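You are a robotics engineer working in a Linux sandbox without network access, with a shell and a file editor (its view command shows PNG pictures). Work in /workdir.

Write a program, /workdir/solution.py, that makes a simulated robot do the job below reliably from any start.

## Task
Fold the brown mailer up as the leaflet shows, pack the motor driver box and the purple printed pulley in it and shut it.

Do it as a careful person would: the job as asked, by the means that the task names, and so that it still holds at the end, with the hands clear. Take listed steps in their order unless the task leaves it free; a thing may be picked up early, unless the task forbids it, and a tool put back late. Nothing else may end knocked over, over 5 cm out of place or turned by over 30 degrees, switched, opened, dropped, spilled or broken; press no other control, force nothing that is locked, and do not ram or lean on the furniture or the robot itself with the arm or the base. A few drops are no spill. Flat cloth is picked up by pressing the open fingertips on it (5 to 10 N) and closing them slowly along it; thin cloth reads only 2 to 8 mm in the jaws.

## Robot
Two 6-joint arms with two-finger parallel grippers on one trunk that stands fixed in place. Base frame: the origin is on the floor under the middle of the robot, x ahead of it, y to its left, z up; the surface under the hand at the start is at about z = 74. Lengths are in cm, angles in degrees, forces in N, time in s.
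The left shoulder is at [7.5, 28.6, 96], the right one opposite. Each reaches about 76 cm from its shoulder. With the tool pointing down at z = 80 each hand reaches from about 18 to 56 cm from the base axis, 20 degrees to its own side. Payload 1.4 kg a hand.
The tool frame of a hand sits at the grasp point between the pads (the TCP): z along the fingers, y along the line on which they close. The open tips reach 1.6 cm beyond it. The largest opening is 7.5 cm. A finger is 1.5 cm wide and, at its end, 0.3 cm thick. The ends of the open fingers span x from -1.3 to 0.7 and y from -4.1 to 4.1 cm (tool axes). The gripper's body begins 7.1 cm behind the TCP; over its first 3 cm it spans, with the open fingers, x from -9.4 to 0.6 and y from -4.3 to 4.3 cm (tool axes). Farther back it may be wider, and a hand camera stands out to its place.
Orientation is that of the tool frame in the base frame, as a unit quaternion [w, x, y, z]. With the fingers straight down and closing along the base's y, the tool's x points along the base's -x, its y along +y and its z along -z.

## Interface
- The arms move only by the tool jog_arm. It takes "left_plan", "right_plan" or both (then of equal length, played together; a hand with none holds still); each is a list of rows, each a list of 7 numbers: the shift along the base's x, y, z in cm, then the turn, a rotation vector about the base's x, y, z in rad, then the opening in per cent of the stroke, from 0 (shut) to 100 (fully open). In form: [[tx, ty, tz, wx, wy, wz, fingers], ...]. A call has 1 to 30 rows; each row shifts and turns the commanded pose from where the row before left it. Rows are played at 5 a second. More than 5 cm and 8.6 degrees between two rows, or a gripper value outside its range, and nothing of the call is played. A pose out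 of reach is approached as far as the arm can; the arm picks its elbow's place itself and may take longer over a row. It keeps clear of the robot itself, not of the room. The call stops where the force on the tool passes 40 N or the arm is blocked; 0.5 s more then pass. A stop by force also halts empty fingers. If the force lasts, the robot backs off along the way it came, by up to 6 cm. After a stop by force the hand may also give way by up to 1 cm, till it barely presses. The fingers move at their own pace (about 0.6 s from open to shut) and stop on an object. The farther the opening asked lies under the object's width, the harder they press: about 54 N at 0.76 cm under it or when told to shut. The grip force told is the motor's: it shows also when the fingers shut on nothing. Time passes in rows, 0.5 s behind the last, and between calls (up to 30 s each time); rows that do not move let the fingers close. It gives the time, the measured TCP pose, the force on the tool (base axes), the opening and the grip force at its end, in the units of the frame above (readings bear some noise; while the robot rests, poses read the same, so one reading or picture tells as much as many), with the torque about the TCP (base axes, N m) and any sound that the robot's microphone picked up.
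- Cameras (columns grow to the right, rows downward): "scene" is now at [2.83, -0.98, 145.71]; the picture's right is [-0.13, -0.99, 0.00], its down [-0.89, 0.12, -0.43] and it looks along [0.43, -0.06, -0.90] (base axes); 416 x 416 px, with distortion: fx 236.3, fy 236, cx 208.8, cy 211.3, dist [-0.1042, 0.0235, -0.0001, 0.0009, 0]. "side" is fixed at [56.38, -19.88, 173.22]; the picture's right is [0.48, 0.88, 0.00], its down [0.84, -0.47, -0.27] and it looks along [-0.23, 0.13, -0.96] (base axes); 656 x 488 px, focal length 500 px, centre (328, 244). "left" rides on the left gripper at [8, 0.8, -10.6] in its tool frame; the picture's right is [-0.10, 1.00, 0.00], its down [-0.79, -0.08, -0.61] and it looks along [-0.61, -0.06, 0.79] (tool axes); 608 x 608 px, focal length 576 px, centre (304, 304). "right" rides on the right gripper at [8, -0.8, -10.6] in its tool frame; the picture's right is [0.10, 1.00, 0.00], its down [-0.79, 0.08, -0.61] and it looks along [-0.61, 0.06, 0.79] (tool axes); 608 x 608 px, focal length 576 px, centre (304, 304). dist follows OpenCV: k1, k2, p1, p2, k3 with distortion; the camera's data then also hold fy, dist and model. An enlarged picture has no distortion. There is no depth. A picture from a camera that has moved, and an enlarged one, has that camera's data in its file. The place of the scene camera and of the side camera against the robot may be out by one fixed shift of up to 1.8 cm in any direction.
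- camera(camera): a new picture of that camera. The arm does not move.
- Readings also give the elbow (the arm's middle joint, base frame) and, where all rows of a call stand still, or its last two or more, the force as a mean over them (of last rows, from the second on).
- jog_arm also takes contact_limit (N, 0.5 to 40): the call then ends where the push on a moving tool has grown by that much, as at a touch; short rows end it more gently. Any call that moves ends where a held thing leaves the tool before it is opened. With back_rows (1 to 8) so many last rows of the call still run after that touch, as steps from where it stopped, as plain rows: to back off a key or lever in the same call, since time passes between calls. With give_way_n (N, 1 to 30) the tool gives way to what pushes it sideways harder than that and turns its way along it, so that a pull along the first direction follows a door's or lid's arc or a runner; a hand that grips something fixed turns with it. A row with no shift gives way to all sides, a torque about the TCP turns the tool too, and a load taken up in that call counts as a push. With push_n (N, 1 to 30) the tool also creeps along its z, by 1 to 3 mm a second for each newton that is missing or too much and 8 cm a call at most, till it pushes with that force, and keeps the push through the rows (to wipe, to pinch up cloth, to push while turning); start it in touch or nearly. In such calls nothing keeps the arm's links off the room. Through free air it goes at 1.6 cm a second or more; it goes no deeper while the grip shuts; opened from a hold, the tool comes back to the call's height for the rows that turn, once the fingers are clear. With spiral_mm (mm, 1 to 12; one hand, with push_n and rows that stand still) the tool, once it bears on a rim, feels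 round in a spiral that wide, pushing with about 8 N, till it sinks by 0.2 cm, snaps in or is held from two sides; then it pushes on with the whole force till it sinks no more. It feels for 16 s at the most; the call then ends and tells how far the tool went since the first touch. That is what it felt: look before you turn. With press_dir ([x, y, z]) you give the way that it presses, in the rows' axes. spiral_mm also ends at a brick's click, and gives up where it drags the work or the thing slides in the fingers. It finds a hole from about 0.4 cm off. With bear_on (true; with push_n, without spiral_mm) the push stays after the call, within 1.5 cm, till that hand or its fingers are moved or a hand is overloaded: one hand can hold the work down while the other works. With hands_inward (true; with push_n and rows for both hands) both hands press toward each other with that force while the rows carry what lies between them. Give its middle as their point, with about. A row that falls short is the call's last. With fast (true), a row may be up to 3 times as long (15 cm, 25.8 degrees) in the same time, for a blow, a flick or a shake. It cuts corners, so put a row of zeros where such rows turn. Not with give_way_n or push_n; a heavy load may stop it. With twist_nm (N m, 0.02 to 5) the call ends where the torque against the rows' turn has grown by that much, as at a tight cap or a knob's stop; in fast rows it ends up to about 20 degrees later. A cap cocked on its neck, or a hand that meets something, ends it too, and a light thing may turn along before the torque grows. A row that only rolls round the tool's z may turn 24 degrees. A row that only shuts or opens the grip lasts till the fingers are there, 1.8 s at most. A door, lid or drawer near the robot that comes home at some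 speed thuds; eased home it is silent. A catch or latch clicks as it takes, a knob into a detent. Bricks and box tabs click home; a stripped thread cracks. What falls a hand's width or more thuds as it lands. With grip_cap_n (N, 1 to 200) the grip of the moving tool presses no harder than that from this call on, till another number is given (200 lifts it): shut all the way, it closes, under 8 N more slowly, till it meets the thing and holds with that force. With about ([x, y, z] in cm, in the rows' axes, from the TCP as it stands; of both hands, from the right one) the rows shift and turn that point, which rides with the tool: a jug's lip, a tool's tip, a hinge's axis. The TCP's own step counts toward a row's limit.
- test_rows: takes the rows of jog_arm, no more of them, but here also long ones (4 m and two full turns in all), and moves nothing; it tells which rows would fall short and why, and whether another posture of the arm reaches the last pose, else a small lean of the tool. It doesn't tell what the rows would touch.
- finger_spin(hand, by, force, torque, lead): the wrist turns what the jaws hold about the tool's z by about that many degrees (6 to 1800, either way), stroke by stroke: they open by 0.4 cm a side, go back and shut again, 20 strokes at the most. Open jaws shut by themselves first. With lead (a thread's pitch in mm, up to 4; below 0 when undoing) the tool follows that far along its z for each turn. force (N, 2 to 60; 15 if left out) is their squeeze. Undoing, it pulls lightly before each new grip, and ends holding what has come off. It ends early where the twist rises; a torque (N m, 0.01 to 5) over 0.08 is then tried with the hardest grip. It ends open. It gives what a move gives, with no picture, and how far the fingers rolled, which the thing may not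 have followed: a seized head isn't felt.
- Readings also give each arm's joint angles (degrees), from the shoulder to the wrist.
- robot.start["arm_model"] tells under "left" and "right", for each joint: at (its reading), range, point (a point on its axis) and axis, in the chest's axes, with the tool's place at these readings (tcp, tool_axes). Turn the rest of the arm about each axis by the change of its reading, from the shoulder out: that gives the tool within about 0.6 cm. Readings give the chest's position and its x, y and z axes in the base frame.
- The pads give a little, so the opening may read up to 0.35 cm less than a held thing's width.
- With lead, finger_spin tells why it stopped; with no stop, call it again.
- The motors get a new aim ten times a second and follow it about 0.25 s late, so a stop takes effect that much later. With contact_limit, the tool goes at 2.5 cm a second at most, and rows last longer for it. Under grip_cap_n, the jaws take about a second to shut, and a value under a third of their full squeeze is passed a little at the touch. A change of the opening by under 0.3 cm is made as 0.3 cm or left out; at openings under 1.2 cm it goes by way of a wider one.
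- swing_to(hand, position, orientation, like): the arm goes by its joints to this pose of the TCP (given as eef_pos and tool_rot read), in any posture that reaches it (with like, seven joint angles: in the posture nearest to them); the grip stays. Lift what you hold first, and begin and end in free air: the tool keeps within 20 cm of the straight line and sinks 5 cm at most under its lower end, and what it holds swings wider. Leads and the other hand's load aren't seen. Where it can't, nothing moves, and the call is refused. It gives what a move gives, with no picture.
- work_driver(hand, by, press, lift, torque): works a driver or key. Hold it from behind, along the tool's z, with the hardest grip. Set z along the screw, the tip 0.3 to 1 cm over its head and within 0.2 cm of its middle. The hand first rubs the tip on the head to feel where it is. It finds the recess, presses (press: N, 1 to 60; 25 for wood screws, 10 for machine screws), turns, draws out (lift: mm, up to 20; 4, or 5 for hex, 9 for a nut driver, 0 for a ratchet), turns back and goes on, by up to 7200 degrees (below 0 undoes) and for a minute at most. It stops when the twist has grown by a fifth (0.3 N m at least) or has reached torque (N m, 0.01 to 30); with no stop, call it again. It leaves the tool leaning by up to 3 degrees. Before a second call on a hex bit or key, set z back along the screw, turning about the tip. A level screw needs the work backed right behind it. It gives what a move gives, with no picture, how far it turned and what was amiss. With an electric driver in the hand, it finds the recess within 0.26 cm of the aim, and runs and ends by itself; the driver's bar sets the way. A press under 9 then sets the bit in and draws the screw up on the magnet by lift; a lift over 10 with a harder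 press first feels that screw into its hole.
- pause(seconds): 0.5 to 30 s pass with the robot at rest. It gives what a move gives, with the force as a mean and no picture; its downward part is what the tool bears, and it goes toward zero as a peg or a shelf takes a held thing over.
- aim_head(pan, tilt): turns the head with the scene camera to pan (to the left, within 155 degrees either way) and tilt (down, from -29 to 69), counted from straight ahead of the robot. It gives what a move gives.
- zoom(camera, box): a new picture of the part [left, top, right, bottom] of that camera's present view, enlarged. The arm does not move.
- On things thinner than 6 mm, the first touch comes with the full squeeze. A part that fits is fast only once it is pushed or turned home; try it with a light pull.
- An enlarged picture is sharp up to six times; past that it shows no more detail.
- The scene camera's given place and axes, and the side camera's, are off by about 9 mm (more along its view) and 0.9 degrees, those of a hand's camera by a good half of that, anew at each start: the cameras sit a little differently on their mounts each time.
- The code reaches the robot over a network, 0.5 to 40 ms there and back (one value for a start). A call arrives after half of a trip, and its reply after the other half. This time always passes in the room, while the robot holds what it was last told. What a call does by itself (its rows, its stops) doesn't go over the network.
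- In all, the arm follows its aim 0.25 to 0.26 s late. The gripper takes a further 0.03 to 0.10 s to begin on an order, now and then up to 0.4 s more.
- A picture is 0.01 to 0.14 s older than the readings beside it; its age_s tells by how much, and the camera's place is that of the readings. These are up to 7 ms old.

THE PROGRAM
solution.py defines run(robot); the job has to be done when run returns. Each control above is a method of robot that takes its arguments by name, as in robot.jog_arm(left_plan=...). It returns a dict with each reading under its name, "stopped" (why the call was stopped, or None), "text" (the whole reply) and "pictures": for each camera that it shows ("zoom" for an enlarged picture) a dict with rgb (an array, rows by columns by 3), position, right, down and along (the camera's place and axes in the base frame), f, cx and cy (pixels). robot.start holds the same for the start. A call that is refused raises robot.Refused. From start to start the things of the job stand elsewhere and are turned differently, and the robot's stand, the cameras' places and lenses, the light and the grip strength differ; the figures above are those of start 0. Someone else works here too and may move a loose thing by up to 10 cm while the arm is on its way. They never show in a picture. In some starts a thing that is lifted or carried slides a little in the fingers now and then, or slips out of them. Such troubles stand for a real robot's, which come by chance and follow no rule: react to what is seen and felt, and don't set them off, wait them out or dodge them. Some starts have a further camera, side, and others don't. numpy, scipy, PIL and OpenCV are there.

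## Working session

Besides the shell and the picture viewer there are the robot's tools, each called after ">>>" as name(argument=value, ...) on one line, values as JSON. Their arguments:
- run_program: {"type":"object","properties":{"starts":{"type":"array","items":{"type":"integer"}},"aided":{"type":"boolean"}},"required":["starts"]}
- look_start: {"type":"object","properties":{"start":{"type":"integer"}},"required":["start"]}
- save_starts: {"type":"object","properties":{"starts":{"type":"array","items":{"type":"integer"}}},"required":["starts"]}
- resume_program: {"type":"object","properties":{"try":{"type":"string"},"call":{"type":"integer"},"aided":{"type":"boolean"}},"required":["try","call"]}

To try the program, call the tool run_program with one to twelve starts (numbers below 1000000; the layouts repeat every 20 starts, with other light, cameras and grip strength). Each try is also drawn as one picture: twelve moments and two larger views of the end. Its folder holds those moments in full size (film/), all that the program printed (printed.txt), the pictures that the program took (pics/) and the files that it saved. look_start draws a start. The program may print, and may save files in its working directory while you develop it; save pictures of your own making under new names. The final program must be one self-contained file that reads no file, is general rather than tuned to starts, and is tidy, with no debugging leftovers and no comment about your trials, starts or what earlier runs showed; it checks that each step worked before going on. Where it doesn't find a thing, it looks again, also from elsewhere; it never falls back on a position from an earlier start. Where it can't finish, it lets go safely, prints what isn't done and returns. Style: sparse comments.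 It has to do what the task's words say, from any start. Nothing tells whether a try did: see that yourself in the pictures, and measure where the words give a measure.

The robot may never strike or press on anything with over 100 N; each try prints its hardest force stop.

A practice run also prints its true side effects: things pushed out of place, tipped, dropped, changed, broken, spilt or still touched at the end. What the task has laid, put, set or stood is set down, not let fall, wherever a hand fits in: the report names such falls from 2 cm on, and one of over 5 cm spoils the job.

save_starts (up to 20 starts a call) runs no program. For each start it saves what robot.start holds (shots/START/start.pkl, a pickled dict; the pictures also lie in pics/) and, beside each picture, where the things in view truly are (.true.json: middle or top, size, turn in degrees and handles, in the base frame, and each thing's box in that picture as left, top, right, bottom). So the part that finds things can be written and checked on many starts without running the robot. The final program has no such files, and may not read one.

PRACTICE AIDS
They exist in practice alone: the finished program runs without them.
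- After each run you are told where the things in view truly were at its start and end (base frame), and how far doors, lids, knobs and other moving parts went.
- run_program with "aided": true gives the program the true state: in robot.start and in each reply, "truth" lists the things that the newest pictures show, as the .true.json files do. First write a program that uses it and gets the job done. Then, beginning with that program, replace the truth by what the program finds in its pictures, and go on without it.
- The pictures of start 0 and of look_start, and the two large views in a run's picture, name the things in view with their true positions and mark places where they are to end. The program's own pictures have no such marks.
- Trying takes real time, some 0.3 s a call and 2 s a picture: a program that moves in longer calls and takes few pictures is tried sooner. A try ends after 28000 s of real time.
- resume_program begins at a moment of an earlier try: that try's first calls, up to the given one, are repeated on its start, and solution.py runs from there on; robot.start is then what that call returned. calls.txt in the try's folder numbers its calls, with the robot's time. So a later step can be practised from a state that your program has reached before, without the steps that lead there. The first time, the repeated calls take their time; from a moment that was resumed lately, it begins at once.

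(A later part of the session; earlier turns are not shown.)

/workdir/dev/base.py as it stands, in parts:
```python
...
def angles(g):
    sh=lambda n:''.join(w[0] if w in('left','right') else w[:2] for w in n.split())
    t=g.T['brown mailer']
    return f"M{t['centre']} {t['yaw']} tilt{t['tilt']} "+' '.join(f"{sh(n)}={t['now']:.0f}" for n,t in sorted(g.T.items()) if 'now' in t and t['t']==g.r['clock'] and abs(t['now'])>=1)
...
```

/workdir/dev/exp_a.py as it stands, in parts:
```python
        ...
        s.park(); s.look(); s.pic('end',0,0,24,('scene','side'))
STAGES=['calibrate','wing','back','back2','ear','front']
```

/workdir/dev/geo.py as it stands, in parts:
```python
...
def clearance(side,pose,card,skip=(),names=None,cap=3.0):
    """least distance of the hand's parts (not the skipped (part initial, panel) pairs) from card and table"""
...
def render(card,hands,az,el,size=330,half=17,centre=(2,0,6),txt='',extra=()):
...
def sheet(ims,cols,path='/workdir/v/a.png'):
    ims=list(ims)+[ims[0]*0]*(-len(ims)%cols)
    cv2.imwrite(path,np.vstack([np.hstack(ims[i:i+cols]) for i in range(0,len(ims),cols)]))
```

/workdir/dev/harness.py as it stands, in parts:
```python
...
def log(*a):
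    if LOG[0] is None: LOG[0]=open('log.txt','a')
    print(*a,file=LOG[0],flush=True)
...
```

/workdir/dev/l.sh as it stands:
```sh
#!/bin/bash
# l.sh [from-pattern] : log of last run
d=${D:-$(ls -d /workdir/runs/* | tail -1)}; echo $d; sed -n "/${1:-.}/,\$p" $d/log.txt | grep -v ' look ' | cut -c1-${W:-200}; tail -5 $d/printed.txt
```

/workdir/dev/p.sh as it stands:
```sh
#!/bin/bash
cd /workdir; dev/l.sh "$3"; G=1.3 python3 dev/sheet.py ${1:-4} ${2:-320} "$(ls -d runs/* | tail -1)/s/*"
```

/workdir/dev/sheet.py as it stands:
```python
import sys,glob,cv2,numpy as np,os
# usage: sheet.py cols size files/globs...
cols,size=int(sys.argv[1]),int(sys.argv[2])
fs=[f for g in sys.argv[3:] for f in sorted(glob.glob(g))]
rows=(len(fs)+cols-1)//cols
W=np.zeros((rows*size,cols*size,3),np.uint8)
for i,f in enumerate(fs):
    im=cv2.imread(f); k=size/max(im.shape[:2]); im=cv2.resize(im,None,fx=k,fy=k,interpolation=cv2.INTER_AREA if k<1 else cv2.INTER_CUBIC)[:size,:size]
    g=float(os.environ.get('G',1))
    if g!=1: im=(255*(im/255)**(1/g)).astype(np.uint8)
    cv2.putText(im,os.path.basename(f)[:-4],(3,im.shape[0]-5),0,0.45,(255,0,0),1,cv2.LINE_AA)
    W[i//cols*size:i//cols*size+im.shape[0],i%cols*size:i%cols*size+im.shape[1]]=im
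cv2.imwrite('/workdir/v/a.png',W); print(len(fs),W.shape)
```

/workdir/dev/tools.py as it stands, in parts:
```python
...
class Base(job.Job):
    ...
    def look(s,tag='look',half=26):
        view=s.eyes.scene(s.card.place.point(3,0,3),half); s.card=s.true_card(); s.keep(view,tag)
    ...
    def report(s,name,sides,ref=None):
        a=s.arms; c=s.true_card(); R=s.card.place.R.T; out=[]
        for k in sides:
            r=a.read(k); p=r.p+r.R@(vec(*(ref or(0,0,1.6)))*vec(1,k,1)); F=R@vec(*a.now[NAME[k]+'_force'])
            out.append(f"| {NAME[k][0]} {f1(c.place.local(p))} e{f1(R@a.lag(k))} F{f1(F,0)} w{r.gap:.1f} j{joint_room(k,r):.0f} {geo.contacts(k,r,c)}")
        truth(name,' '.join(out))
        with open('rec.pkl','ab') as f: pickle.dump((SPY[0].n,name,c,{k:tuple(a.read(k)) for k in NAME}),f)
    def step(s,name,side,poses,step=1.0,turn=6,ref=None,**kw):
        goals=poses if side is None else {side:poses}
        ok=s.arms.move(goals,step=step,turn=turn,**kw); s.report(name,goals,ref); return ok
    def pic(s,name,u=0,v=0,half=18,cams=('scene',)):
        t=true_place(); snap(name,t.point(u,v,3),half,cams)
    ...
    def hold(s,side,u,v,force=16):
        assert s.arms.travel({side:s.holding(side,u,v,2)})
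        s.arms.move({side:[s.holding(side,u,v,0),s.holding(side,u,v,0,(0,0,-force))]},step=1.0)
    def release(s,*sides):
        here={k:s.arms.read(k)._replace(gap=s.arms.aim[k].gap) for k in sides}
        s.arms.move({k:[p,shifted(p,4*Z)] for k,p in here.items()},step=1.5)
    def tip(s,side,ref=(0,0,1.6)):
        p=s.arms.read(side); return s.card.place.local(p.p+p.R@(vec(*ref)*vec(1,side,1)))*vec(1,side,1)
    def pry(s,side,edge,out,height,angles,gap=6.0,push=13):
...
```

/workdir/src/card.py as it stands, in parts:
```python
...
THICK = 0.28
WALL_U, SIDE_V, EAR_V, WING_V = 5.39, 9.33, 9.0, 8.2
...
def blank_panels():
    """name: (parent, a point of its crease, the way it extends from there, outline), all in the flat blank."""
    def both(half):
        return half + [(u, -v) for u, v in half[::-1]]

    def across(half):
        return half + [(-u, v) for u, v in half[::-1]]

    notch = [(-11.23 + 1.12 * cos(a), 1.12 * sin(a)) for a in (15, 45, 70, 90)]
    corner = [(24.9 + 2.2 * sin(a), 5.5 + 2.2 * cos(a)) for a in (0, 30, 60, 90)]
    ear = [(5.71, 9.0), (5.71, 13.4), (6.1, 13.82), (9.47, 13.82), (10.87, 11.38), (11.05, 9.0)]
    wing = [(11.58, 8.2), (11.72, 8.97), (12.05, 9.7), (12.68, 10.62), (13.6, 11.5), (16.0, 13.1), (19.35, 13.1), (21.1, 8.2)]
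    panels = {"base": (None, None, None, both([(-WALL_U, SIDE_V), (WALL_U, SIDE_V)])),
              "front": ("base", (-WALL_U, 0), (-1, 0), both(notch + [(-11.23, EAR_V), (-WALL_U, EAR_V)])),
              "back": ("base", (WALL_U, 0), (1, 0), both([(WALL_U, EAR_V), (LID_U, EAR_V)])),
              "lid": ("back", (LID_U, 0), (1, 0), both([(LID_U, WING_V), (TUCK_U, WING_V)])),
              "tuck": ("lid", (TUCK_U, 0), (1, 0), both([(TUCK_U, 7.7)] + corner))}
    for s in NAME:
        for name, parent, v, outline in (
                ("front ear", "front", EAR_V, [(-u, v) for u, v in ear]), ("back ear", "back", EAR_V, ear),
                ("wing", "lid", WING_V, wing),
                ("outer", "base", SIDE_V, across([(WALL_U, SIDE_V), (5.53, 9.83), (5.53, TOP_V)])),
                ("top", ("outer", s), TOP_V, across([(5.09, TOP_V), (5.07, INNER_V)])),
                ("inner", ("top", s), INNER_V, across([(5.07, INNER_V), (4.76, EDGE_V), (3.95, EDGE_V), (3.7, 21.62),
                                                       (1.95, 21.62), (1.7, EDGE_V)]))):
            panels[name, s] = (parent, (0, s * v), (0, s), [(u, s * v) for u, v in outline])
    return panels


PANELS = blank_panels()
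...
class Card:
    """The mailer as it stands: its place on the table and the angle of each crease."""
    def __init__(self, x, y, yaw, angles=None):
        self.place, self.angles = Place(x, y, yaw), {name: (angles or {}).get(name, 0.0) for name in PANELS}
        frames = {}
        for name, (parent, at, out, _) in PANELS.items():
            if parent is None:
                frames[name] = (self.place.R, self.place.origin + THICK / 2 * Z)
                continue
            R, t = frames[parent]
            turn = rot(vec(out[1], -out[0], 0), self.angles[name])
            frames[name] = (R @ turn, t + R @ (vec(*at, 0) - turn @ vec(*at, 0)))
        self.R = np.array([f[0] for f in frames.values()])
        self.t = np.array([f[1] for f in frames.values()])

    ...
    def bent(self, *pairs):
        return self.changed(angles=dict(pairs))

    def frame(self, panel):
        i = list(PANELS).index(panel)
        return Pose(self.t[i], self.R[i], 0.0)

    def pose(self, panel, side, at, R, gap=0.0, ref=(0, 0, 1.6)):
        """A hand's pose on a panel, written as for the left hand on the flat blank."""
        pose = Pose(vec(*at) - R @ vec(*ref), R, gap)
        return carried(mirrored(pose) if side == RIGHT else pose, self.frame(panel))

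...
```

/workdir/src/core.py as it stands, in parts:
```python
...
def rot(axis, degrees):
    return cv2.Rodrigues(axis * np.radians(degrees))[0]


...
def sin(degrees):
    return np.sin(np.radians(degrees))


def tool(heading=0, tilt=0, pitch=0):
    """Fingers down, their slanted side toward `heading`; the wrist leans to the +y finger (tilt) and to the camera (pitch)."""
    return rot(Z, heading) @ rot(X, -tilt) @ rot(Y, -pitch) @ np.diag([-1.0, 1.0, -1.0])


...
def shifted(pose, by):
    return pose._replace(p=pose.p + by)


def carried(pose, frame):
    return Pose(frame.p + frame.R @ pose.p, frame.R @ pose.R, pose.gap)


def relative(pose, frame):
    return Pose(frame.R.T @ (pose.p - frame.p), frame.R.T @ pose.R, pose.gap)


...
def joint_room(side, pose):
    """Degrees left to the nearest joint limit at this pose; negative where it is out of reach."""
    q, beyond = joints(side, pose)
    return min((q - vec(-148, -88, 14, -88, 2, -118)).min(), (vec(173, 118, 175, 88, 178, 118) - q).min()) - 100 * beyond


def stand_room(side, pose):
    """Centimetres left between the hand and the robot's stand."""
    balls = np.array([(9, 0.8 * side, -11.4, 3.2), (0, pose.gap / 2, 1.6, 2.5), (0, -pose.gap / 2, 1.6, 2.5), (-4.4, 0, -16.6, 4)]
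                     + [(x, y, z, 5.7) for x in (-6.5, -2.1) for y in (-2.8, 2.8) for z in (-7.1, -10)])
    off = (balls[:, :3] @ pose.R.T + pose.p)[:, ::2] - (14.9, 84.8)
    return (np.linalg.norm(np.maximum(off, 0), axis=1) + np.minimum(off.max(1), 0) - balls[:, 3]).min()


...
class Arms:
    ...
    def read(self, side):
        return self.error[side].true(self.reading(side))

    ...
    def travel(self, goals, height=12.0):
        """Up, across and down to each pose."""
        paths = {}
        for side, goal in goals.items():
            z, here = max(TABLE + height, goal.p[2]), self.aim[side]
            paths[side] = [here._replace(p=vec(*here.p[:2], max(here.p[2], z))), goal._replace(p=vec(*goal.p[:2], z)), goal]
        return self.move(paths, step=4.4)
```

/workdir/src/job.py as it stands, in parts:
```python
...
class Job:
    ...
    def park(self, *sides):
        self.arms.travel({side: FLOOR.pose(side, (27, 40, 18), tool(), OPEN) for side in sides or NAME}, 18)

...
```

```bash
cd /workdir; python3 - <<'E'
s=open('src/card.py').read()
s=s.replace('''        frames = {}
        for name, (parent, at, out, _) in PANELS.items():
            if parent is None:
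                frames[name] = (self.place.R, self.place.origin + THICK / 2 * Z)
                continue
            R, t = frames[parent]
''','''        frames = {None: (self.place.R, self.place.origin + THICK / 2 * Z)}
        for name, (parent, at, out, _) in PANELS.items():
            R, t = frames[parent]
''')
s=s.replace('''        self.R = np.array([f[0] for f in frames.values()])
        self.t = np.array([f[1] for f in frames.values()])''','''        self.R, self.t = (np.array([frames[name][k] for name in PANELS]) for k in (0, 1))''')
s=s.replace('''"base": (None, None, None, both''','''"base": (None, (WALL_U, 0), (-1, 0), both''')
open('src/card.py','w').write(s)
E
cat > /tmp/t.py <<'E'
import sys; sys.path[:0]=['/workdir/src','/workdir/dev']
from geo import *
W=('wing',-1)
def hands(c,pitch=25,v=6):
    return {-1:c.pose(W,-1,(17.2,8.3,0),tool(0,90,-30)),1:c.pose('front',1,(-8.6,v,0),rot(Y,-90)@tool(-90,0,pitch))}
for x,y,yaw in((32,0,-45),(32,5,-45),(32,-5,-45),(33,0,-35),(31,0,-55),(38,0,-45)):
    row=[]
    for base,front,back,e in((0,0,145,-12),(0,0,100,0),(18,25,60,15),(0,60,55,15),(0,100,45,20),(0,143,40,20)):
        c=Card(x,y,yaw,{'base':base,'front':front,'back':back,W:e}); H=hands(c)
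        s='R j%.0f g%.0f'%(joint_room(-1,H[-1]),stand_room(-1,H[-1]))
        if front: s+=' L j%.0f g%.0f c%.1f%s'%(joint_room(1,H[1]),stand_room(1,H[1]),*clearance(1,H[1],c,{('f','front'),('f',('front ear',1))}))
        row.append(s)
    print(x,y,yaw,' | '.join(row))
ims=[]
for base,front,back,e in((18,25,60,15),(0,143,40,20)):
    c=Card(32,0,-45,{'base':base,'front':front,'back':back,W:e}); ims+=[render(c,hands(c),az,el,300,22,(3,0,6)) for az,el in((45,50),(-90,10))]
sheet(ims,4)
E
python3 /tmp/t.py
```

```text
32 0 -45 R j20 g-7 | R j6 g-0 | R j25 g5 L j11 g2 c2.9f+/base | R j18 g3 L j11 g4 c2.5f-/T | R j23 g4 L j17 g10 c2.7f+/base | R j26 g5 L j-75 g17 c1.4body/lid
32 5 -45 R j32 g-7 | R j15 g-0 | R j24 g5 L j-5 g2 c2.9f+/base | R j19 g3 L j-2 g4 c2.5f-/T | R j24 g4 L j10 g10 c2.7f+/base | R j26 g5 L j-52 g17 c1.4body/lid
32 -5 -45 R j8 g-7 | R j0 g-0 | R j30 g5 L j16 g2 c2.9f+/base | R j20 g3 L j21 g4 c2.5f-/T | R j26 g4 L j23 g10 c2.7f+/base | R j30 g5 L j-101 g17 c1.4body/lid
33 0 -35 R j8 g-6 | R j9 g5 | R j34 g10 L j7 g0 c2.9f+/base | R j33 g8 L j22 g2 c2.5f-/T | R j40 g9 L j27 g10 c2.7f+/base | R j37 g10 L j-66 g17 c1.4body/lid
31 0 -55 R j27 g-7 | R j9 g-3 | R j9 g-0 L j-7 g4 c2.9f+/base | R j5 g-2 L j-4 g5 c2.5f-/T | R j8 g-1 L j8 g11 c2.7f+/base | R j10 g-0 L j-81 g16 c1.4body/lid
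38 0 -45 R j20 g-3 | R j15 g6 | R j39 g11 L j5 g8 c2.9f+/base | R j32 g9 L j5 g10 c2.5f-/T | R j38 g10 L j12 g16 c2.7f+/base | R j41 g11 L j-119 g23 c1.4body/lid
```

View /workdir/v/a.png

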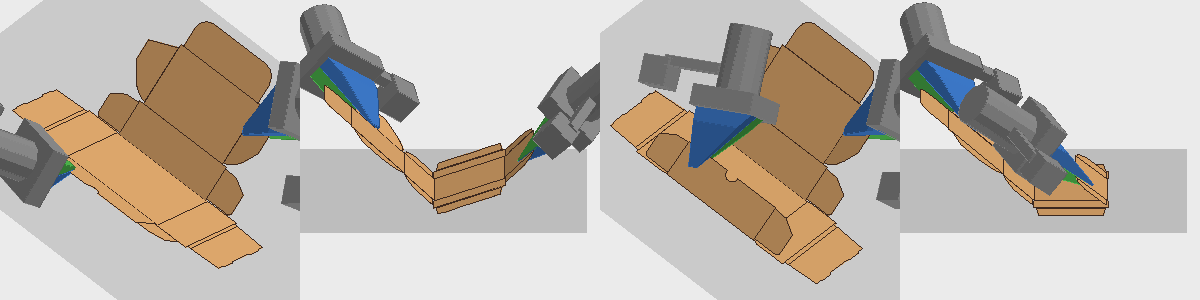

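```bash
cd /workdir; python3 - <<'E'
s=open('src/card.py').read()
s=s.replace('''        frames = {None: (self.place.R, self.place.origin + THICK / 2 * Z)}''','''        raised = THICK / 2 + 2 * WALL_U * max(0, -sin(self.angles["base"]))
        frames = {None: (self.place.R, self.place.origin + raised * Z)}''')
open('src/card.py','w').write(s)
E
cat > /tmp/t.py <<'E'
import sys; sys.path[:0]=['/workdir/src','/workdir/dev']
from geo import *
W=('wing',-1)
def hands(c,pitch=25,v=6):
    return {-1:c.pose(W,-1,(17.2,8.5,0),tool(0,90,-30)),1:c.pose('front',1,(-8.6,v,0),rot(Y,-90)@tool(-90,0,pitch))}
for x,y,yaw in((34,0,0),(34,3,0),(34,6,0),(34,3,10),(34,3,-10),(36,3,0),(34,-3,10)):
    print(x,y,yaw,' | '.join('j%.0f g%.0f'%(joint_room(-1,h),stand_room(-1,h)) for h in [hands(Card(x,y,yaw,{'back':b,W:e}))[-1] for b,e in((65,16),(100,0),(120,-8),(135,-12),(147,-15),(147,-22))]))
for pitch in (15,30,40):
  for x,y,yaw in((33,-3,-40),(34,-3,-30),(33,-6,-40)):
    row=[]
    for base,front,back,e in((18,25,60,15),(0,60,55,15),(0,100,50,15),(-32,143,42,10),(-40,143,40,10)):
        c=Card(x,y,yaw,{'base':base,'front':front,'back':back,W:e}); H=hands(c,pitch)
        row.append('R%.0f/%.0f'%(joint_room(-1,H[-1]),stand_room(-1,H[-1]))+' L%.0f/%.1f c%.1f'%(joint_room(1,H[1]),stand_room(1,H[1]),clearance(1,H[1],c,{('f','front'),('f',('front ear',1))})[0]))
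    print(pitch,x,y,yaw,' | '.join(row))
E
python3 /tmp/t.py
```

```text
34 0 0 j34 g22 | j34 g14 | j23 g8 | j9 g3 | j1 g-1 | j4 g-0
34 3 0 j35 g22 | j37 g14 | j24 g8 | j11 g3 | j4 g-1 | j7 g-0
34 6 0 j37 g22 | j40 g14 | j26 g8 | j15 g3 | j8 g-1 | j12 g-0
34 3 10 j32 g25 | j31 g17 | j31 g10 | j20 g5 | j11 g2 | j12 g3
34 3 -10 j39 g18 | j30 g12 | j16 g6 | j6 g1 | j2 g-3 | j5 g-2
36 3 0 j35 g24 | j36 g16 | j28 g10 | j15 g5 | j8 g1 | j11 g2
34 -3 10 j32 g25 | j27 g17 | j11 g10 | j5 g5 | j0 g2 | j-8 g3
15 33 -3 -40 R33/8 L12/0.2 c3.0 | R27/6 L27/2.2 c2.6 | R31/7 L30/9.5 c2.8 | R23/6 L10/12.6 c1.1 | R22/6 L23/11.9 c1.4
15 34 -3 -30 R30/13 L12/-1.0 c3.0 | R37/11 L27/1.3 c2.6 | R34/12 L36/9.6 c2.8 | R34/11 L14/13.2 c1.1 | R31/10 L26/12.4 c1.4
15 33 -6 -40 R31/8 L17/0.2 c3.0 | R29/6 L32/2.2 c2.6 | R34/7 L30/9.5 c2.8 | R23/6 L4/12.6 c1.1 | R22/6 L19/11.9 c1.4
30 33 -3 -40 R33/8 L14/2.2 c2.8 | R27/6 L20/4.1 c2.5 | R31/7 L23/11.4 c2.6 | R23/6 L8/14.7 c1.0 | R22/6 L20/13.9 c1.4
30 34 -3 -30 R30/13 L10/0.5 c2.8 | R37/11 L25/2.9 c2.5 | R34/12 L34/11.2 c2.6 | R34/11 L16/14.9 c1.0 | R31/10 L28/14.0 c1.4
30 33 -6 -40 R31/8 L18/2.2 c2.8 | R29/6 L26/4.1 c2.5 | R34/7 L26/11.4 c2.6 | R23/6 L4/14.7 c1.0 | R22/6 L18/13.9 c1.4
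40 33 -3 -40 R33/8 L11/3.6 c2.7 | R27/6 L11/5.3 c2.4 | R31/7 L17/12.6 c2.6 | R23/6 L5/15.9 c0.3 | R22/6 L17/15.1 c0.3
40 34 -3 -30 R30/13 L12/1.7 c2.7 | R37/11 L26/3.9 c2.4 | R34/12 L28/12.1 c2.6 | R34/11 L16/15.8 c0.3 | R31/10 L28/14.9 c0.3
40 33 -6 -40 R31/8 L18/3.6 c2.7 | R29/6 L18/5.3 c2.4 | R34/7 L21/12.6 c2.6 | R23/6 L3/15.9 c0.3 | R22/6 L16/15.1 c0.3
```

```bash
cd /workdir; cat > dev/exp.py <<'E'
from tools import *
class Job(Base):
    def wing(s):
        s.look(); side=RIGHT
        s.hold(-side,16.5,5,24); s.look()
        s.pry(side,(17.7,13.1),(0,1),2.8,(0,15,0))
        s.release(-side); s.look()
    def back(s):
        side=RIGHT; a=s.arms; s.hold(-side,-1.5,2); s.look(); ref=(0.6,3.75,1.6); W=('wing',side)
        P=lambda v,z,f=None:s.at(side,(16.6,v,z),(0,62,10),OPEN,ref,f)
        a.travel({side:P(14.7,2)})
        s.step('push',side,[P(14.4,0.1,(0,0,-2)),P(11.5,.1,(0,-1,-1)),P(8.7,.3)],ref=ref,step=.8)
        def F(th,e,phi,gap,v=8.0): return s.card.bent(('back',th),('lid',0),(W,e)).pose(W,side,(17.2,v,-THICK/2),tool(0,90,-phi),gap,(0,gap/2,1.6))
        s.step('t65',side,[F(5,28,-10,OPEN),F(15,28,-5,5),F(30,24,5,3),F(45,20,18,3),F(65,16,30,2.5,8.3)],step=1.5)
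        s.step('pinch',side,[F(65,16,30,0,8.3)],rest=4)
        t=s.tip(side); th=np.degrees(np.arctan2(t[2],t[0]-WALL_U)); log('th',th)
        s.grasp=relative(a.read(side),s.card.bent(('back',th),('lid',0),(W,16)).frame(W))._replace(gap=0)
        s.release(-side); s.park(-side); s.report('alone',[side])
    def G(s,place,back,e,base=0,dz=0): W=('wing',RIGHT); return shifted(carried(s.grasp,Card(*place,{'back':back,W:e,'base':base}).frame(W)),dz*Z)
    def over(s,P0):
        s.step('t145',RIGHT,[s.G(P0,t,e,0,-.4) for t,e in((80,10),(95,0),(105,-3),(120,-8),(132,-12),(147,-17))],step=1.5)
        s.step('t72',RIGHT,[s.G(P0,t,e) for t,e in((132,-12),(120,-8),(105,-3),(90,3),(72,8))],step=1.5)
    def back2(s):
        P0=(35,4,10); s.step('carry',RIGHT,[s.G(P0,65,16)],step=1.5,turn=4); s.over(P0)
    def front(s):
        a=s.arms; P1=(33.5,-3,-37)
        s.step('carry',RIGHT,[s.G(P1,70,10)],step=1.5,turn=4); s.look()
        s.step('tilt',RIGHT,[s.G(P1,60,15,18)],step=1.5,turn=4); s.pic('tilt',0,0,24)
        def L(base,front,gap=0,out=0,dz=0):
            p=Card(*P1,{'base':base,'front':front}).pose('front',LEFT,(-8.6,6,0),rot(Y,-90)@tool(-90,0,30),gap); return shifted(p,-out*p.R[:,2]+dz*Z)
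        p=L(18,25,OPEN); log(a.travel({LEFT:L(18,45,OPEN,4)},16))
        s.step('in',LEFT,[L(18,30,OPEN,2),p],step=1.5)
        s.step('pinch',LEFT,[L(18,25)],rest=4); s.pic('pinch',0,0,24)
        def both(name,states): s.step(name,None,{LEFT:[L(b,f) for b,f,k in states],RIGHT:[s.G(P1,k,12,b) for b,f,k in states]},step=1.5,turn=5)
        both('t60',[(9,42,58),(0,60,55)])
        both('t100',[(0,80,52),(0,100,50)])
        both('t143',[(-12,115,48),(-25,130,44),(-38,146,42)]); s.pic('over',0,0,24)
        both('t75',[(-25,130,44),(-12,110,48),(0,90,55),(0,75,60)])
        s.step('open',LEFT,[L(0,75,4)],rest=3); s.step('out',LEFT,[L(0,75,4,6)],step=2); s.park(LEFT)
    def back3(s):
        P0=(35,4,10); a=s.arms; s.step('carry',RIGHT,[s.G(P0,65,16)],step=1.5,turn=4); s.over(P0)
        s.step('carry',RIGHT,[s.G((36,5,0),72,8)],step=1.5,turn=4)
        p=a.aim[RIGHT]._replace(gap=4); s.step('open',RIGHT,[p],rest=3)
        s.step('out',RIGHT,[shifted(p,-8*Y+2*Z)],step=2)
        s.park(); s.look(); s.pic('end',4,0,24)
STAGES=['calibrate','wing','back','back2','front','back3']
E
```

```text
(no output)
```

>>> resume_program(try="runs/022_start8", call=53, aided=true)

```text
start 8: the program ran to its end; ended at 159 s after 53 calls; force stops 0; side effects: none; picture: runs/034_start8/film.png
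truly, at the start (base frame, cm): brown mailer middle [32.0, 5.8, 74.1], turned -90.0 degrees; motor driver box middle [43.2, 34.7, 74.9], turned -47.0 degrees; brown mailer inside top [32.4, 5.8, 74.3], turned -90.0 degrees; purple printed pulley middle [44.1, -18.9, 74.8], turned 173.0 degrees; brown mailer right front ear middle [23.7, -5.5, 74.1], turned to -0.0 degrees (shut 90.0, open 0.0); brown mailer right outer wall middle [31.9, -6.5, 74.1], turned to -0.0 degrees (shut 90.0, open 0.0); brown mailer right wall top middle [31.9, -9.8, 74.1], turned to 0.0 degrees (shut 90.0, open 0.0); brown mailer right inner wall middle [31.9, -13.0, 74.1], turned to 0.0 degrees (shut 90.0, open 0.0); brown mailer front wall middle [23.7, 5.9, 74.1], turned to 0.0 degrees (shut 90.0, open 0.0); brown mailer right back ear middle [40.1, -5.6, 74.1], turned to 0.0 degrees (shut 90.0, open 0.0); brown mailer back wall middle [40.4, 5.7, 74.1], turned to -0.0 degrees (shut 90.0, open 0.0); brown mailer right lid wing middle [48.5, -4.7, 74.1], turned to 0.0 degrees (shut 90.0, open 0.0); brown mailer left front ear middle [23.9, 17.2, 74.1], turned to -0.0 degrees (shut 90.0, open 0.0); brown mailer left outer wall middle [32.1, 18.1, 74.1], turned to -0.0 degrees (shut 90.0, open 0.0); brown mailer lid middle [48.6, 5.7, 74.1], turned to -0.0 degrees (shut 90.0, open 0.0); brown mailer left back ear middle [40.3, 17.1, 74.1], turned to 0.0 degrees (shut 90.0, open 0.0)
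truly, at the end (base frame, cm): brown mailer middle [32.0, 5.8, 74.2], turned -90.0 degrees; motor driver box middle [43.2, 34.7, 74.9], turned -47.0 degrees; brown mailer inside top [32.4, 5.8, 74.3], turned -90.0 degrees; purple printed pulley middle [44.1, -18.9, 74.8], turned 173.0 degrees; brown mailer left inner wall middle [32.0, 24.6, 74.2], turned to -0.0 degrees (shut 90.0, open 0.0); brown mailer left wall top middle [32.0, 21.4, 74.2], turned to -0.0 degrees (shut 90.0, open 0.0); brown mailer left front ear middle [23.8, 17.2, 74.3], turned to 0.0 degrees (shut 90.0, open 0.0); brown mailer left outer wall middle [32.0, 18.1, 74.2], turned to 0.0 degrees (shut 90.0, open 0.0); brown mailer left back ear middle [40.2, 17.2, 74.2], turned to 0.1 degrees (shut 90.0, open 0.0); brown mailer right inner wall middle [32.0, -13.0, 74.2], turned to -0.0 degrees (shut 90.0, open 0.0); teal t-shirt middle [56.9, -37.0, 77.5], its own corners (two of the hem, then the upper outer ends) [[48.8, -36.6, 74.2], [56.4, -34.7, 74.1], [58.5, -46.9, 74.1], [50.8, -29.7, 74.3]], the middle of its top edge [66.1, -42.3, 74.2], 17% lying open; brown mailer left lid wing middle [48.6, 16.2, 74.2], turned to 0.1 degrees (shut 90.0, open 0.0); brown mailer front wall middle [23.7, 5.8, 74.3], turned to 0.0 degrees (shut 90.0, open 0.0); brown mailer right wall top middle [32.0, -9.8, 74.2], turned to -0.0 degrees (shut 90.0, open 0.0); napkin middle [54.6, 58.8, 76.2], its own corners [[44.9, 60.8, 75.0], [49.1, 50.5, 74.1], [51.6, 51.9, 74.1], [65.3, 68.3, 74.1]], 23% lying open; brown mailer right outer wall middle [32.0, -6.5, 74.2], turned to 0.0 degrees (shut 90.0, open 0.0)
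truly, parts that move: brown mailer right front ear turns from 90 (shut) to 0 (open) degrees: -0 at the start, -0 to -0 on the way, 0 at the end; brown mailer right outer wall turns from 90 (shut) to 0 (open) degrees: -0 at the start, -0 to -0 on the way, 0 at the end; brown mailer right wall top turns from 90 (shut) to 0 (open) degrees: 0 at the start, 0 to 0 on the way, -0 at the end; brown mailer right inner wall turns from 90 (shut) to 0 (open) degrees: 0 at the start, 0 to 0 on the way, -0 at the end; brown mailer front wall turns from 90 (shut) to 0 (open) degrees: 0 at the start, 0 to 0 on the way, 0 at the end; brown mailer right back ear turns from 90 (shut) to 0 (open) degrees: 0 at the start, 0 to 0 on the way, 0 at the end; brown mailer back wall turns from 90 (shut) to 0 (open) degrees: -0 at the start, -0 to 0.6 on the way, 0.6 at the end; brown mailer right lid wing turns from 90 (shut) to 0 (open) degrees: 0 at the start, 0 to 46.9 on the way, 37.3 at the end
```

```bash
/workdir/dev/p.sh
```

```text
/workdir/runs/034_start8
nearest checkpoint 0.09999999999999432
resumed after calibrate 53
59 push: M32.0,5.8,0 | r 17.1,-12.3,-0.1 e1.0,-5.9,-1.2 F9,-9,1 w6.1 j-8 f+/T-0.2 f+/Rwing*@0
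61 up: Rwing=47 | r 17.1,-10.9,3.5 e0.7,-4.9,-1.0 F9,-3,2 w6.0 j-10 f+/Rwing*@0
62 free: Rwing=37 
65 =wing: M32.0,5.8,-1 Rwing=37 
CK wing call 65 clock 75 real 29
70 push: M32.0,5.8,0 | r 16.3,-8.9,0.3 e-0.1,0.1,0.0 F-1,-1,2 w7.3 j37 f+/T+0.2 f+/Rwing0.1@-0
71 t65: | r 9.2,-7.9,11.2 e-0.0,0.2,-0.1 F2,1,0 w2.4 j38 
72 pinch: | r 10.2,-8.2,10.9 e-0.1,0.3,0.1 F-3,-0,-0 w0.0 j38 
th 65.62782882827932
74 alone: | r 10.2,-8.2,10.9 e-0.1,0.3,0.1 F-1,-0,1 w0.0 j38 
75 =back: M32.0,5.8,0 Rwing=37 
CK back call 75 clock 98 real 26
76 carry: | r 12.1,-9.5,11.0 e-0.2,0.3,0.2 F2,2,-2 w0.0 j33 
77 t145: | r -2.5,-12.3,6.3 e-0.0,0.1,0.2 F1,-1,2 w0.0 j15 
78 t72: | r 10.9,-9.9,11.5 e-0.1,0.1,0.1 F5,-0,0 w0.0 j29 
79 =back2: M32.0,5.8,0 Rwing=37 
CK back2 call 79 clock 108 real 7
80 carry: | r 1.7,-22.6,11.4 e-0.1,0.2,0.1 F2,0,-1 w0.0 j23 
82 tilt: | r 5.5,-25.5,8.1 e-0.1,0.2,0.1 F2,-1,-0 w0.0 j32 
True
85 in: | l -3.0,-1.6,5.6 e0.0,-0.1,-0.0 F0,0,2 w7.5 j14 
86 pinch: | l -3.0,-1.6,5.5 e-0.1,-0.1,-0.2 F-1,-0,-1 w0.0 j13 
88 t60: | l -2.9,-1.7,3.0 e-0.1,0.0,0.0 F-3,0,-1 w0.0 j25  | r 4.0,-24.4,10.0 e-0.0,0.1,0.1 F3,-1,-2 w0.0 j34 
89 t100: | l -1.2,-2.9,3.4 e-0.1,0.1,0.1 F-5,3,0 w0.0 j26  | r 4.6,-24.8,9.2 e-0.1,0.2,0.0 F-2,2,1 w0.0 j34 
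90 t143: | l 1.0,-4.8,3.4 e-0.1,-0.2,0.2 F-7,6,1 w0.0 j13  | r 0.4,-21.5,18.7 e0.1,0.1,0.3 F3,-1,2 w0.0 j25 
92 t75: | l -2.2,-2.2,3.2 e-0.0,0.0,-0.0 F3,-3,-2 w0.0 j25  | r 3.3,-24.0,10.4 e-0.0,-0.0,-0.0 F2,-1,2 w0.0 j30 
93 open: | l -2.3,-2.2,3.1 e-0.1,0.0,-0.1 F-1,-1,-0 w4.0 j25 
94 out: | l -1.7,0.9,8.0 e-0.2,-0.1,-0.2 F1,-2,-2 w4.0 j19 
96 =front: M32.0,5.8,0 Rwing=37 
CK front call 96 clock 139 real 24
97 carry: | r 12.4,-9.8,11.0 e0.0,0.0,0.2 F-7,-0,-0 w0.0 j32 
98 t145: | r -2.5,-12.3,6.3 e-0.1,0.1,0.1 F2,-2,0 w0.0 j15 
99 t72: | r 11.0,-9.9,11.5 e-0.0,0.2,0.1 F-4,0,0 w0.0 j29 
100 carry: | r 10.6,-10.5,11.3 e-0.1,0.3,-0.1 F5,-0,-0 w0.0 j31 
101 open: | r 10.6,-10.5,11.2 e-0.1,0.2,-0.2 F1,1,-0 w4.0 j31 
102 out: | r 10.4,-18.6,13.2 e-0.3,0.1,-0.2 F-5,2,-0 w4.0 j29 
106 =back3: M32.0,5.8,0 Rwing=37? 
CK back3 call 106 clock 159 real 16
4 (320, 1280, 3)
```

View /workdir/v/a.png

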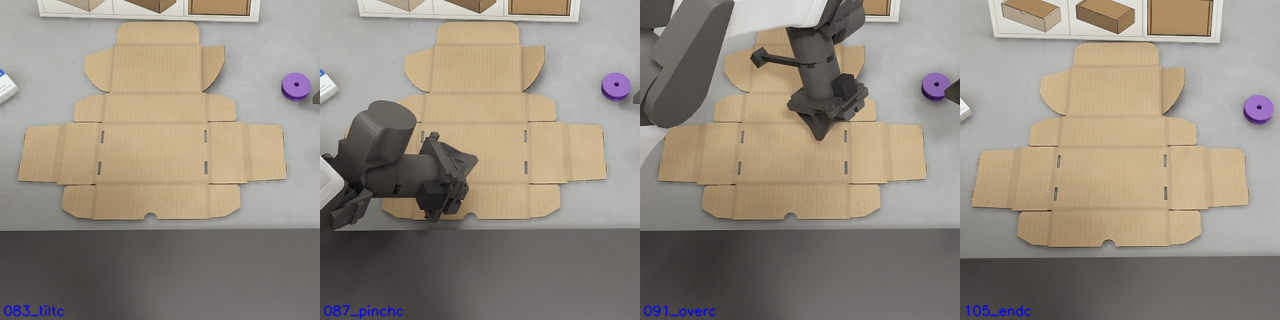

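```bash
cd /workdir; cp dev/exp.py /tmp/keep.py; python3 - <<'E'
s=open('dev/exp.py').read()
s=s.replace("        s.step('t65',side,[F(5,28,-10,OPEN),","""        s.pic('a',17,-10,8,('scene','side','right'))
        for k in ((3,28,-10,OPEN),(6,28,-10,OPEN),(10,28,-8,6),(15,28,-5,5),(30,24,5,3)): s.step('f',side,[F(*k)])
        s.pic('b',17,-10,8,('scene',)); assert 0
        s.step('t65',side,[F(5,28,-10,OPEN),""")
open('dev/exp.py','w').write(s)
E
```

```text
(no output)
```

>>> resume_program(try="runs/034_start8", call=65, aided=true)

```text
start 8: the program ran to its end; ended at 90 s after 14 calls; force stops 0; side effects: post box is still touched; post box front is still touched; post box right dust is still touched; picture: runs/035_start8/film.png
truly, at the start (base frame, cm): brown mailer middle [32.0, 5.8, 74.1], turned -90.0 degrees; motor driver box middle [43.2, 34.7, 74.9], turned -47.0 degrees; brown mailer inside top [32.4, 5.8, 74.3], turned -90.0 degrees; purple printed pulley middle [44.1, -18.9, 74.8], turned 173.0 degrees; brown mailer right front ear middle [23.7, -5.5, 74.1], turned to -0.0 degrees (shut 90.0, open 0.0); brown mailer right outer wall middle [31.9, -6.5, 74.1], turned to -0.0 degrees (shut 90.0, open 0.0); brown mailer right wall top middle [31.9, -9.8, 74.1], turned to 0.0 degrees (shut 90.0, open 0.0); brown mailer right inner wall middle [31.9, -13.0, 74.1], turned to 0.0 degrees (shut 90.0, open 0.0); brown mailer front wall middle [23.7, 5.9, 74.1], turned to 0.0 degrees (shut 90.0, open 0.0); brown mailer right back ear middle [40.1, -5.6, 74.1], turned to 0.0 degrees (shut 90.0, open 0.0); brown mailer back wall middle [40.4, 5.7, 74.1], turned to -0.0 degrees (shut 90.0, open 0.0); brown mailer right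 lid wing middle [48.5, -4.7, 74.1], turned to 0.0 degrees (shut 90.0, open 0.0); brown mailer left front ear middle [23.9, 17.2, 74.1], turned to -0.0 degrees (shut 90.0, open 0.0); brown mailer left outer wall middle [32.1, 18.1, 74.1], turned to -0.0 degrees (shut 90.0, open 0.0); brown mailer lid middle [48.6, 5.7, 74.1], turned to -0.0 degrees (shut 90.0, open 0.0); brown mailer left back ear middle [40.3, 17.1, 74.1], turned to 0.0 degrees (shut 90.0, open 0.0)
truly, at the end (base frame, cm): brown mailer middle [32.0, 5.8, 74.1], turned -90.0 degrees; motor driver box middle [43.2, 34.7, 74.9], turned -47.0 degrees; brown mailer inside top [32.4, 5.8, 74.3], turned -90.0 degrees; purple printed pulley middle [44.1, -18.9, 74.8], turned 173.0 degrees; brown mailer right lid wing middle [47.3, -3.9, 79.3], turned to 46.4 degrees (shut 90.0, open 0.0); brown mailer front wall middle [23.7, 5.9, 74.2], turned to 0.0 degrees (shut 90.0, open 0.0); brown mailer right back ear middle [40.1, -5.5, 74.9], turned to 0.0 degrees (shut 90.0, open 0.0); brown mailer left outer wall middle [32.0, 18.1, 74.2], turned to 0.0 degrees (shut 90.0, open 0.0); brown mailer lid middle [47.9, 5.8, 77.8], turned to 8.4 degrees (shut 90.0, open 0.0); brown mailer back wall middle [40.3, 5.8, 74.9], turned to 15.3 degrees (shut 90.0, open 0.0); brown mailer left front ear middle [23.8, 17.2, 74.2], turned to 0.0 degrees (shut 90.0, open 0.0); brown mailer tuck flap middle [55.1, 5.8, 81.0], turned to 0.1 degrees (shut 90.0, open 0.0); brown mailer left wall top middle [32.0, 21.4, 74.2], turned to -0.0 degrees (shut 90.0, open 0.0); brown mailer left back ear middle [40.1, 17.2, 74.9], turned to 0.1 degrees (shut 90.0, open 0.0); brown mailer right outer wall middle [32.0, -6.5, 74.2],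 turned to 0.0 degrees (shut 90.0, open 0.0); brown mailer right front ear middle [23.8, -5.5, 74.2], turned to 0.0 degrees (shut 90.0, open 0.0)
truly, parts that move: brown mailer right front ear turns from 90 (shut) to 0 (open) degrees: -0 at the start, -0 to -0 on the way, 0 at the end; brown mailer right outer wall turns from 90 (shut) to 0 (open) degrees: -0 at the start, -0 to -0 on the way, 0 at the end; brown mailer right wall top turns from 90 (shut) to 0 (open) degrees: 0 at the start, 0 to 0 on the way, -0 at the end; brown mailer right inner wall turns from 90 (shut) to 0 (open) degrees: 0 at the start, 0 to 0 on the way, -0 at the end; brown mailer front wall turns from 90 (shut) to 0 (open) degrees: 0 at the start, 0 to 0 on the way, 0 at the end; brown mailer right back ear turns from 90 (shut) to 0 (open) degrees: 0 at the start, 0 to 0 on the way, 0 at the end; brown mailer back wall turns from 90 (shut) to 0 (open) degrees: -0 at the start, -0 to 15.3 on the way, 15.3 at the end; brown mailer right lid wing turns from 90 (shut) to 0 (open) degrees: 0 at the start, 0 to 46.9 on the way, 46.4 at the end
```

```bash
/workdir/dev/p.sh | grep -v '^ '; cp /tmp/keep.py /workdir/dev/exp.py
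```

```text
/workdir/runs/035_start8
nearest checkpoint 0.10000000000000053
resumed after wing 65
70 push: M32.0,5.8,0 Rwing=37 | r 16.4,-8.9,0.3 e-0.1,0.0,0.0 F-1,-2,0 w7.3 j37 f+/T+0.2 f+/Rwing0.1@0
74 f: | r 16.8,-6.7,3.4 e-0.1,-0.1,-0.4 F4,-1,-2 w7.3 j39 f+/T-0.1 f+/lid0.1@0 f+/Rwing*@0
75 f: back=2 | r 16.7,-6.7,3.9 e-0.0,-0.1,-0.6 F3,0,-2 w7.3 j39 f+/T+0.3 f+/lid0.1@0 f+/Rwing*@0
76 f: back=4 | r 16.4,-7.0,3.8 e-0.1,-0.0,-0.7 F2,-1,0 w6.0 j39 f+/lid0.1@0 f+/Rwing*@0
77 f: back=7 lid=4 | r 16.2,-7.3,4.2 e0.0,-0.1,-0.9 F2,0,-2 w5.0 j39 f+/lid0.2@-0 f+/Rwing*@0
78 f: back=15 lid=8 Rwing=46 | r 15.1,-8.1,5.7 e0.2,-0.3,-1.3 F1,-0,-1 w3.1 j35 f+/Rwing*@0
Traceback (most recent call last):
AssertionError

79 error: 
4 (320, 1280, 3)
```

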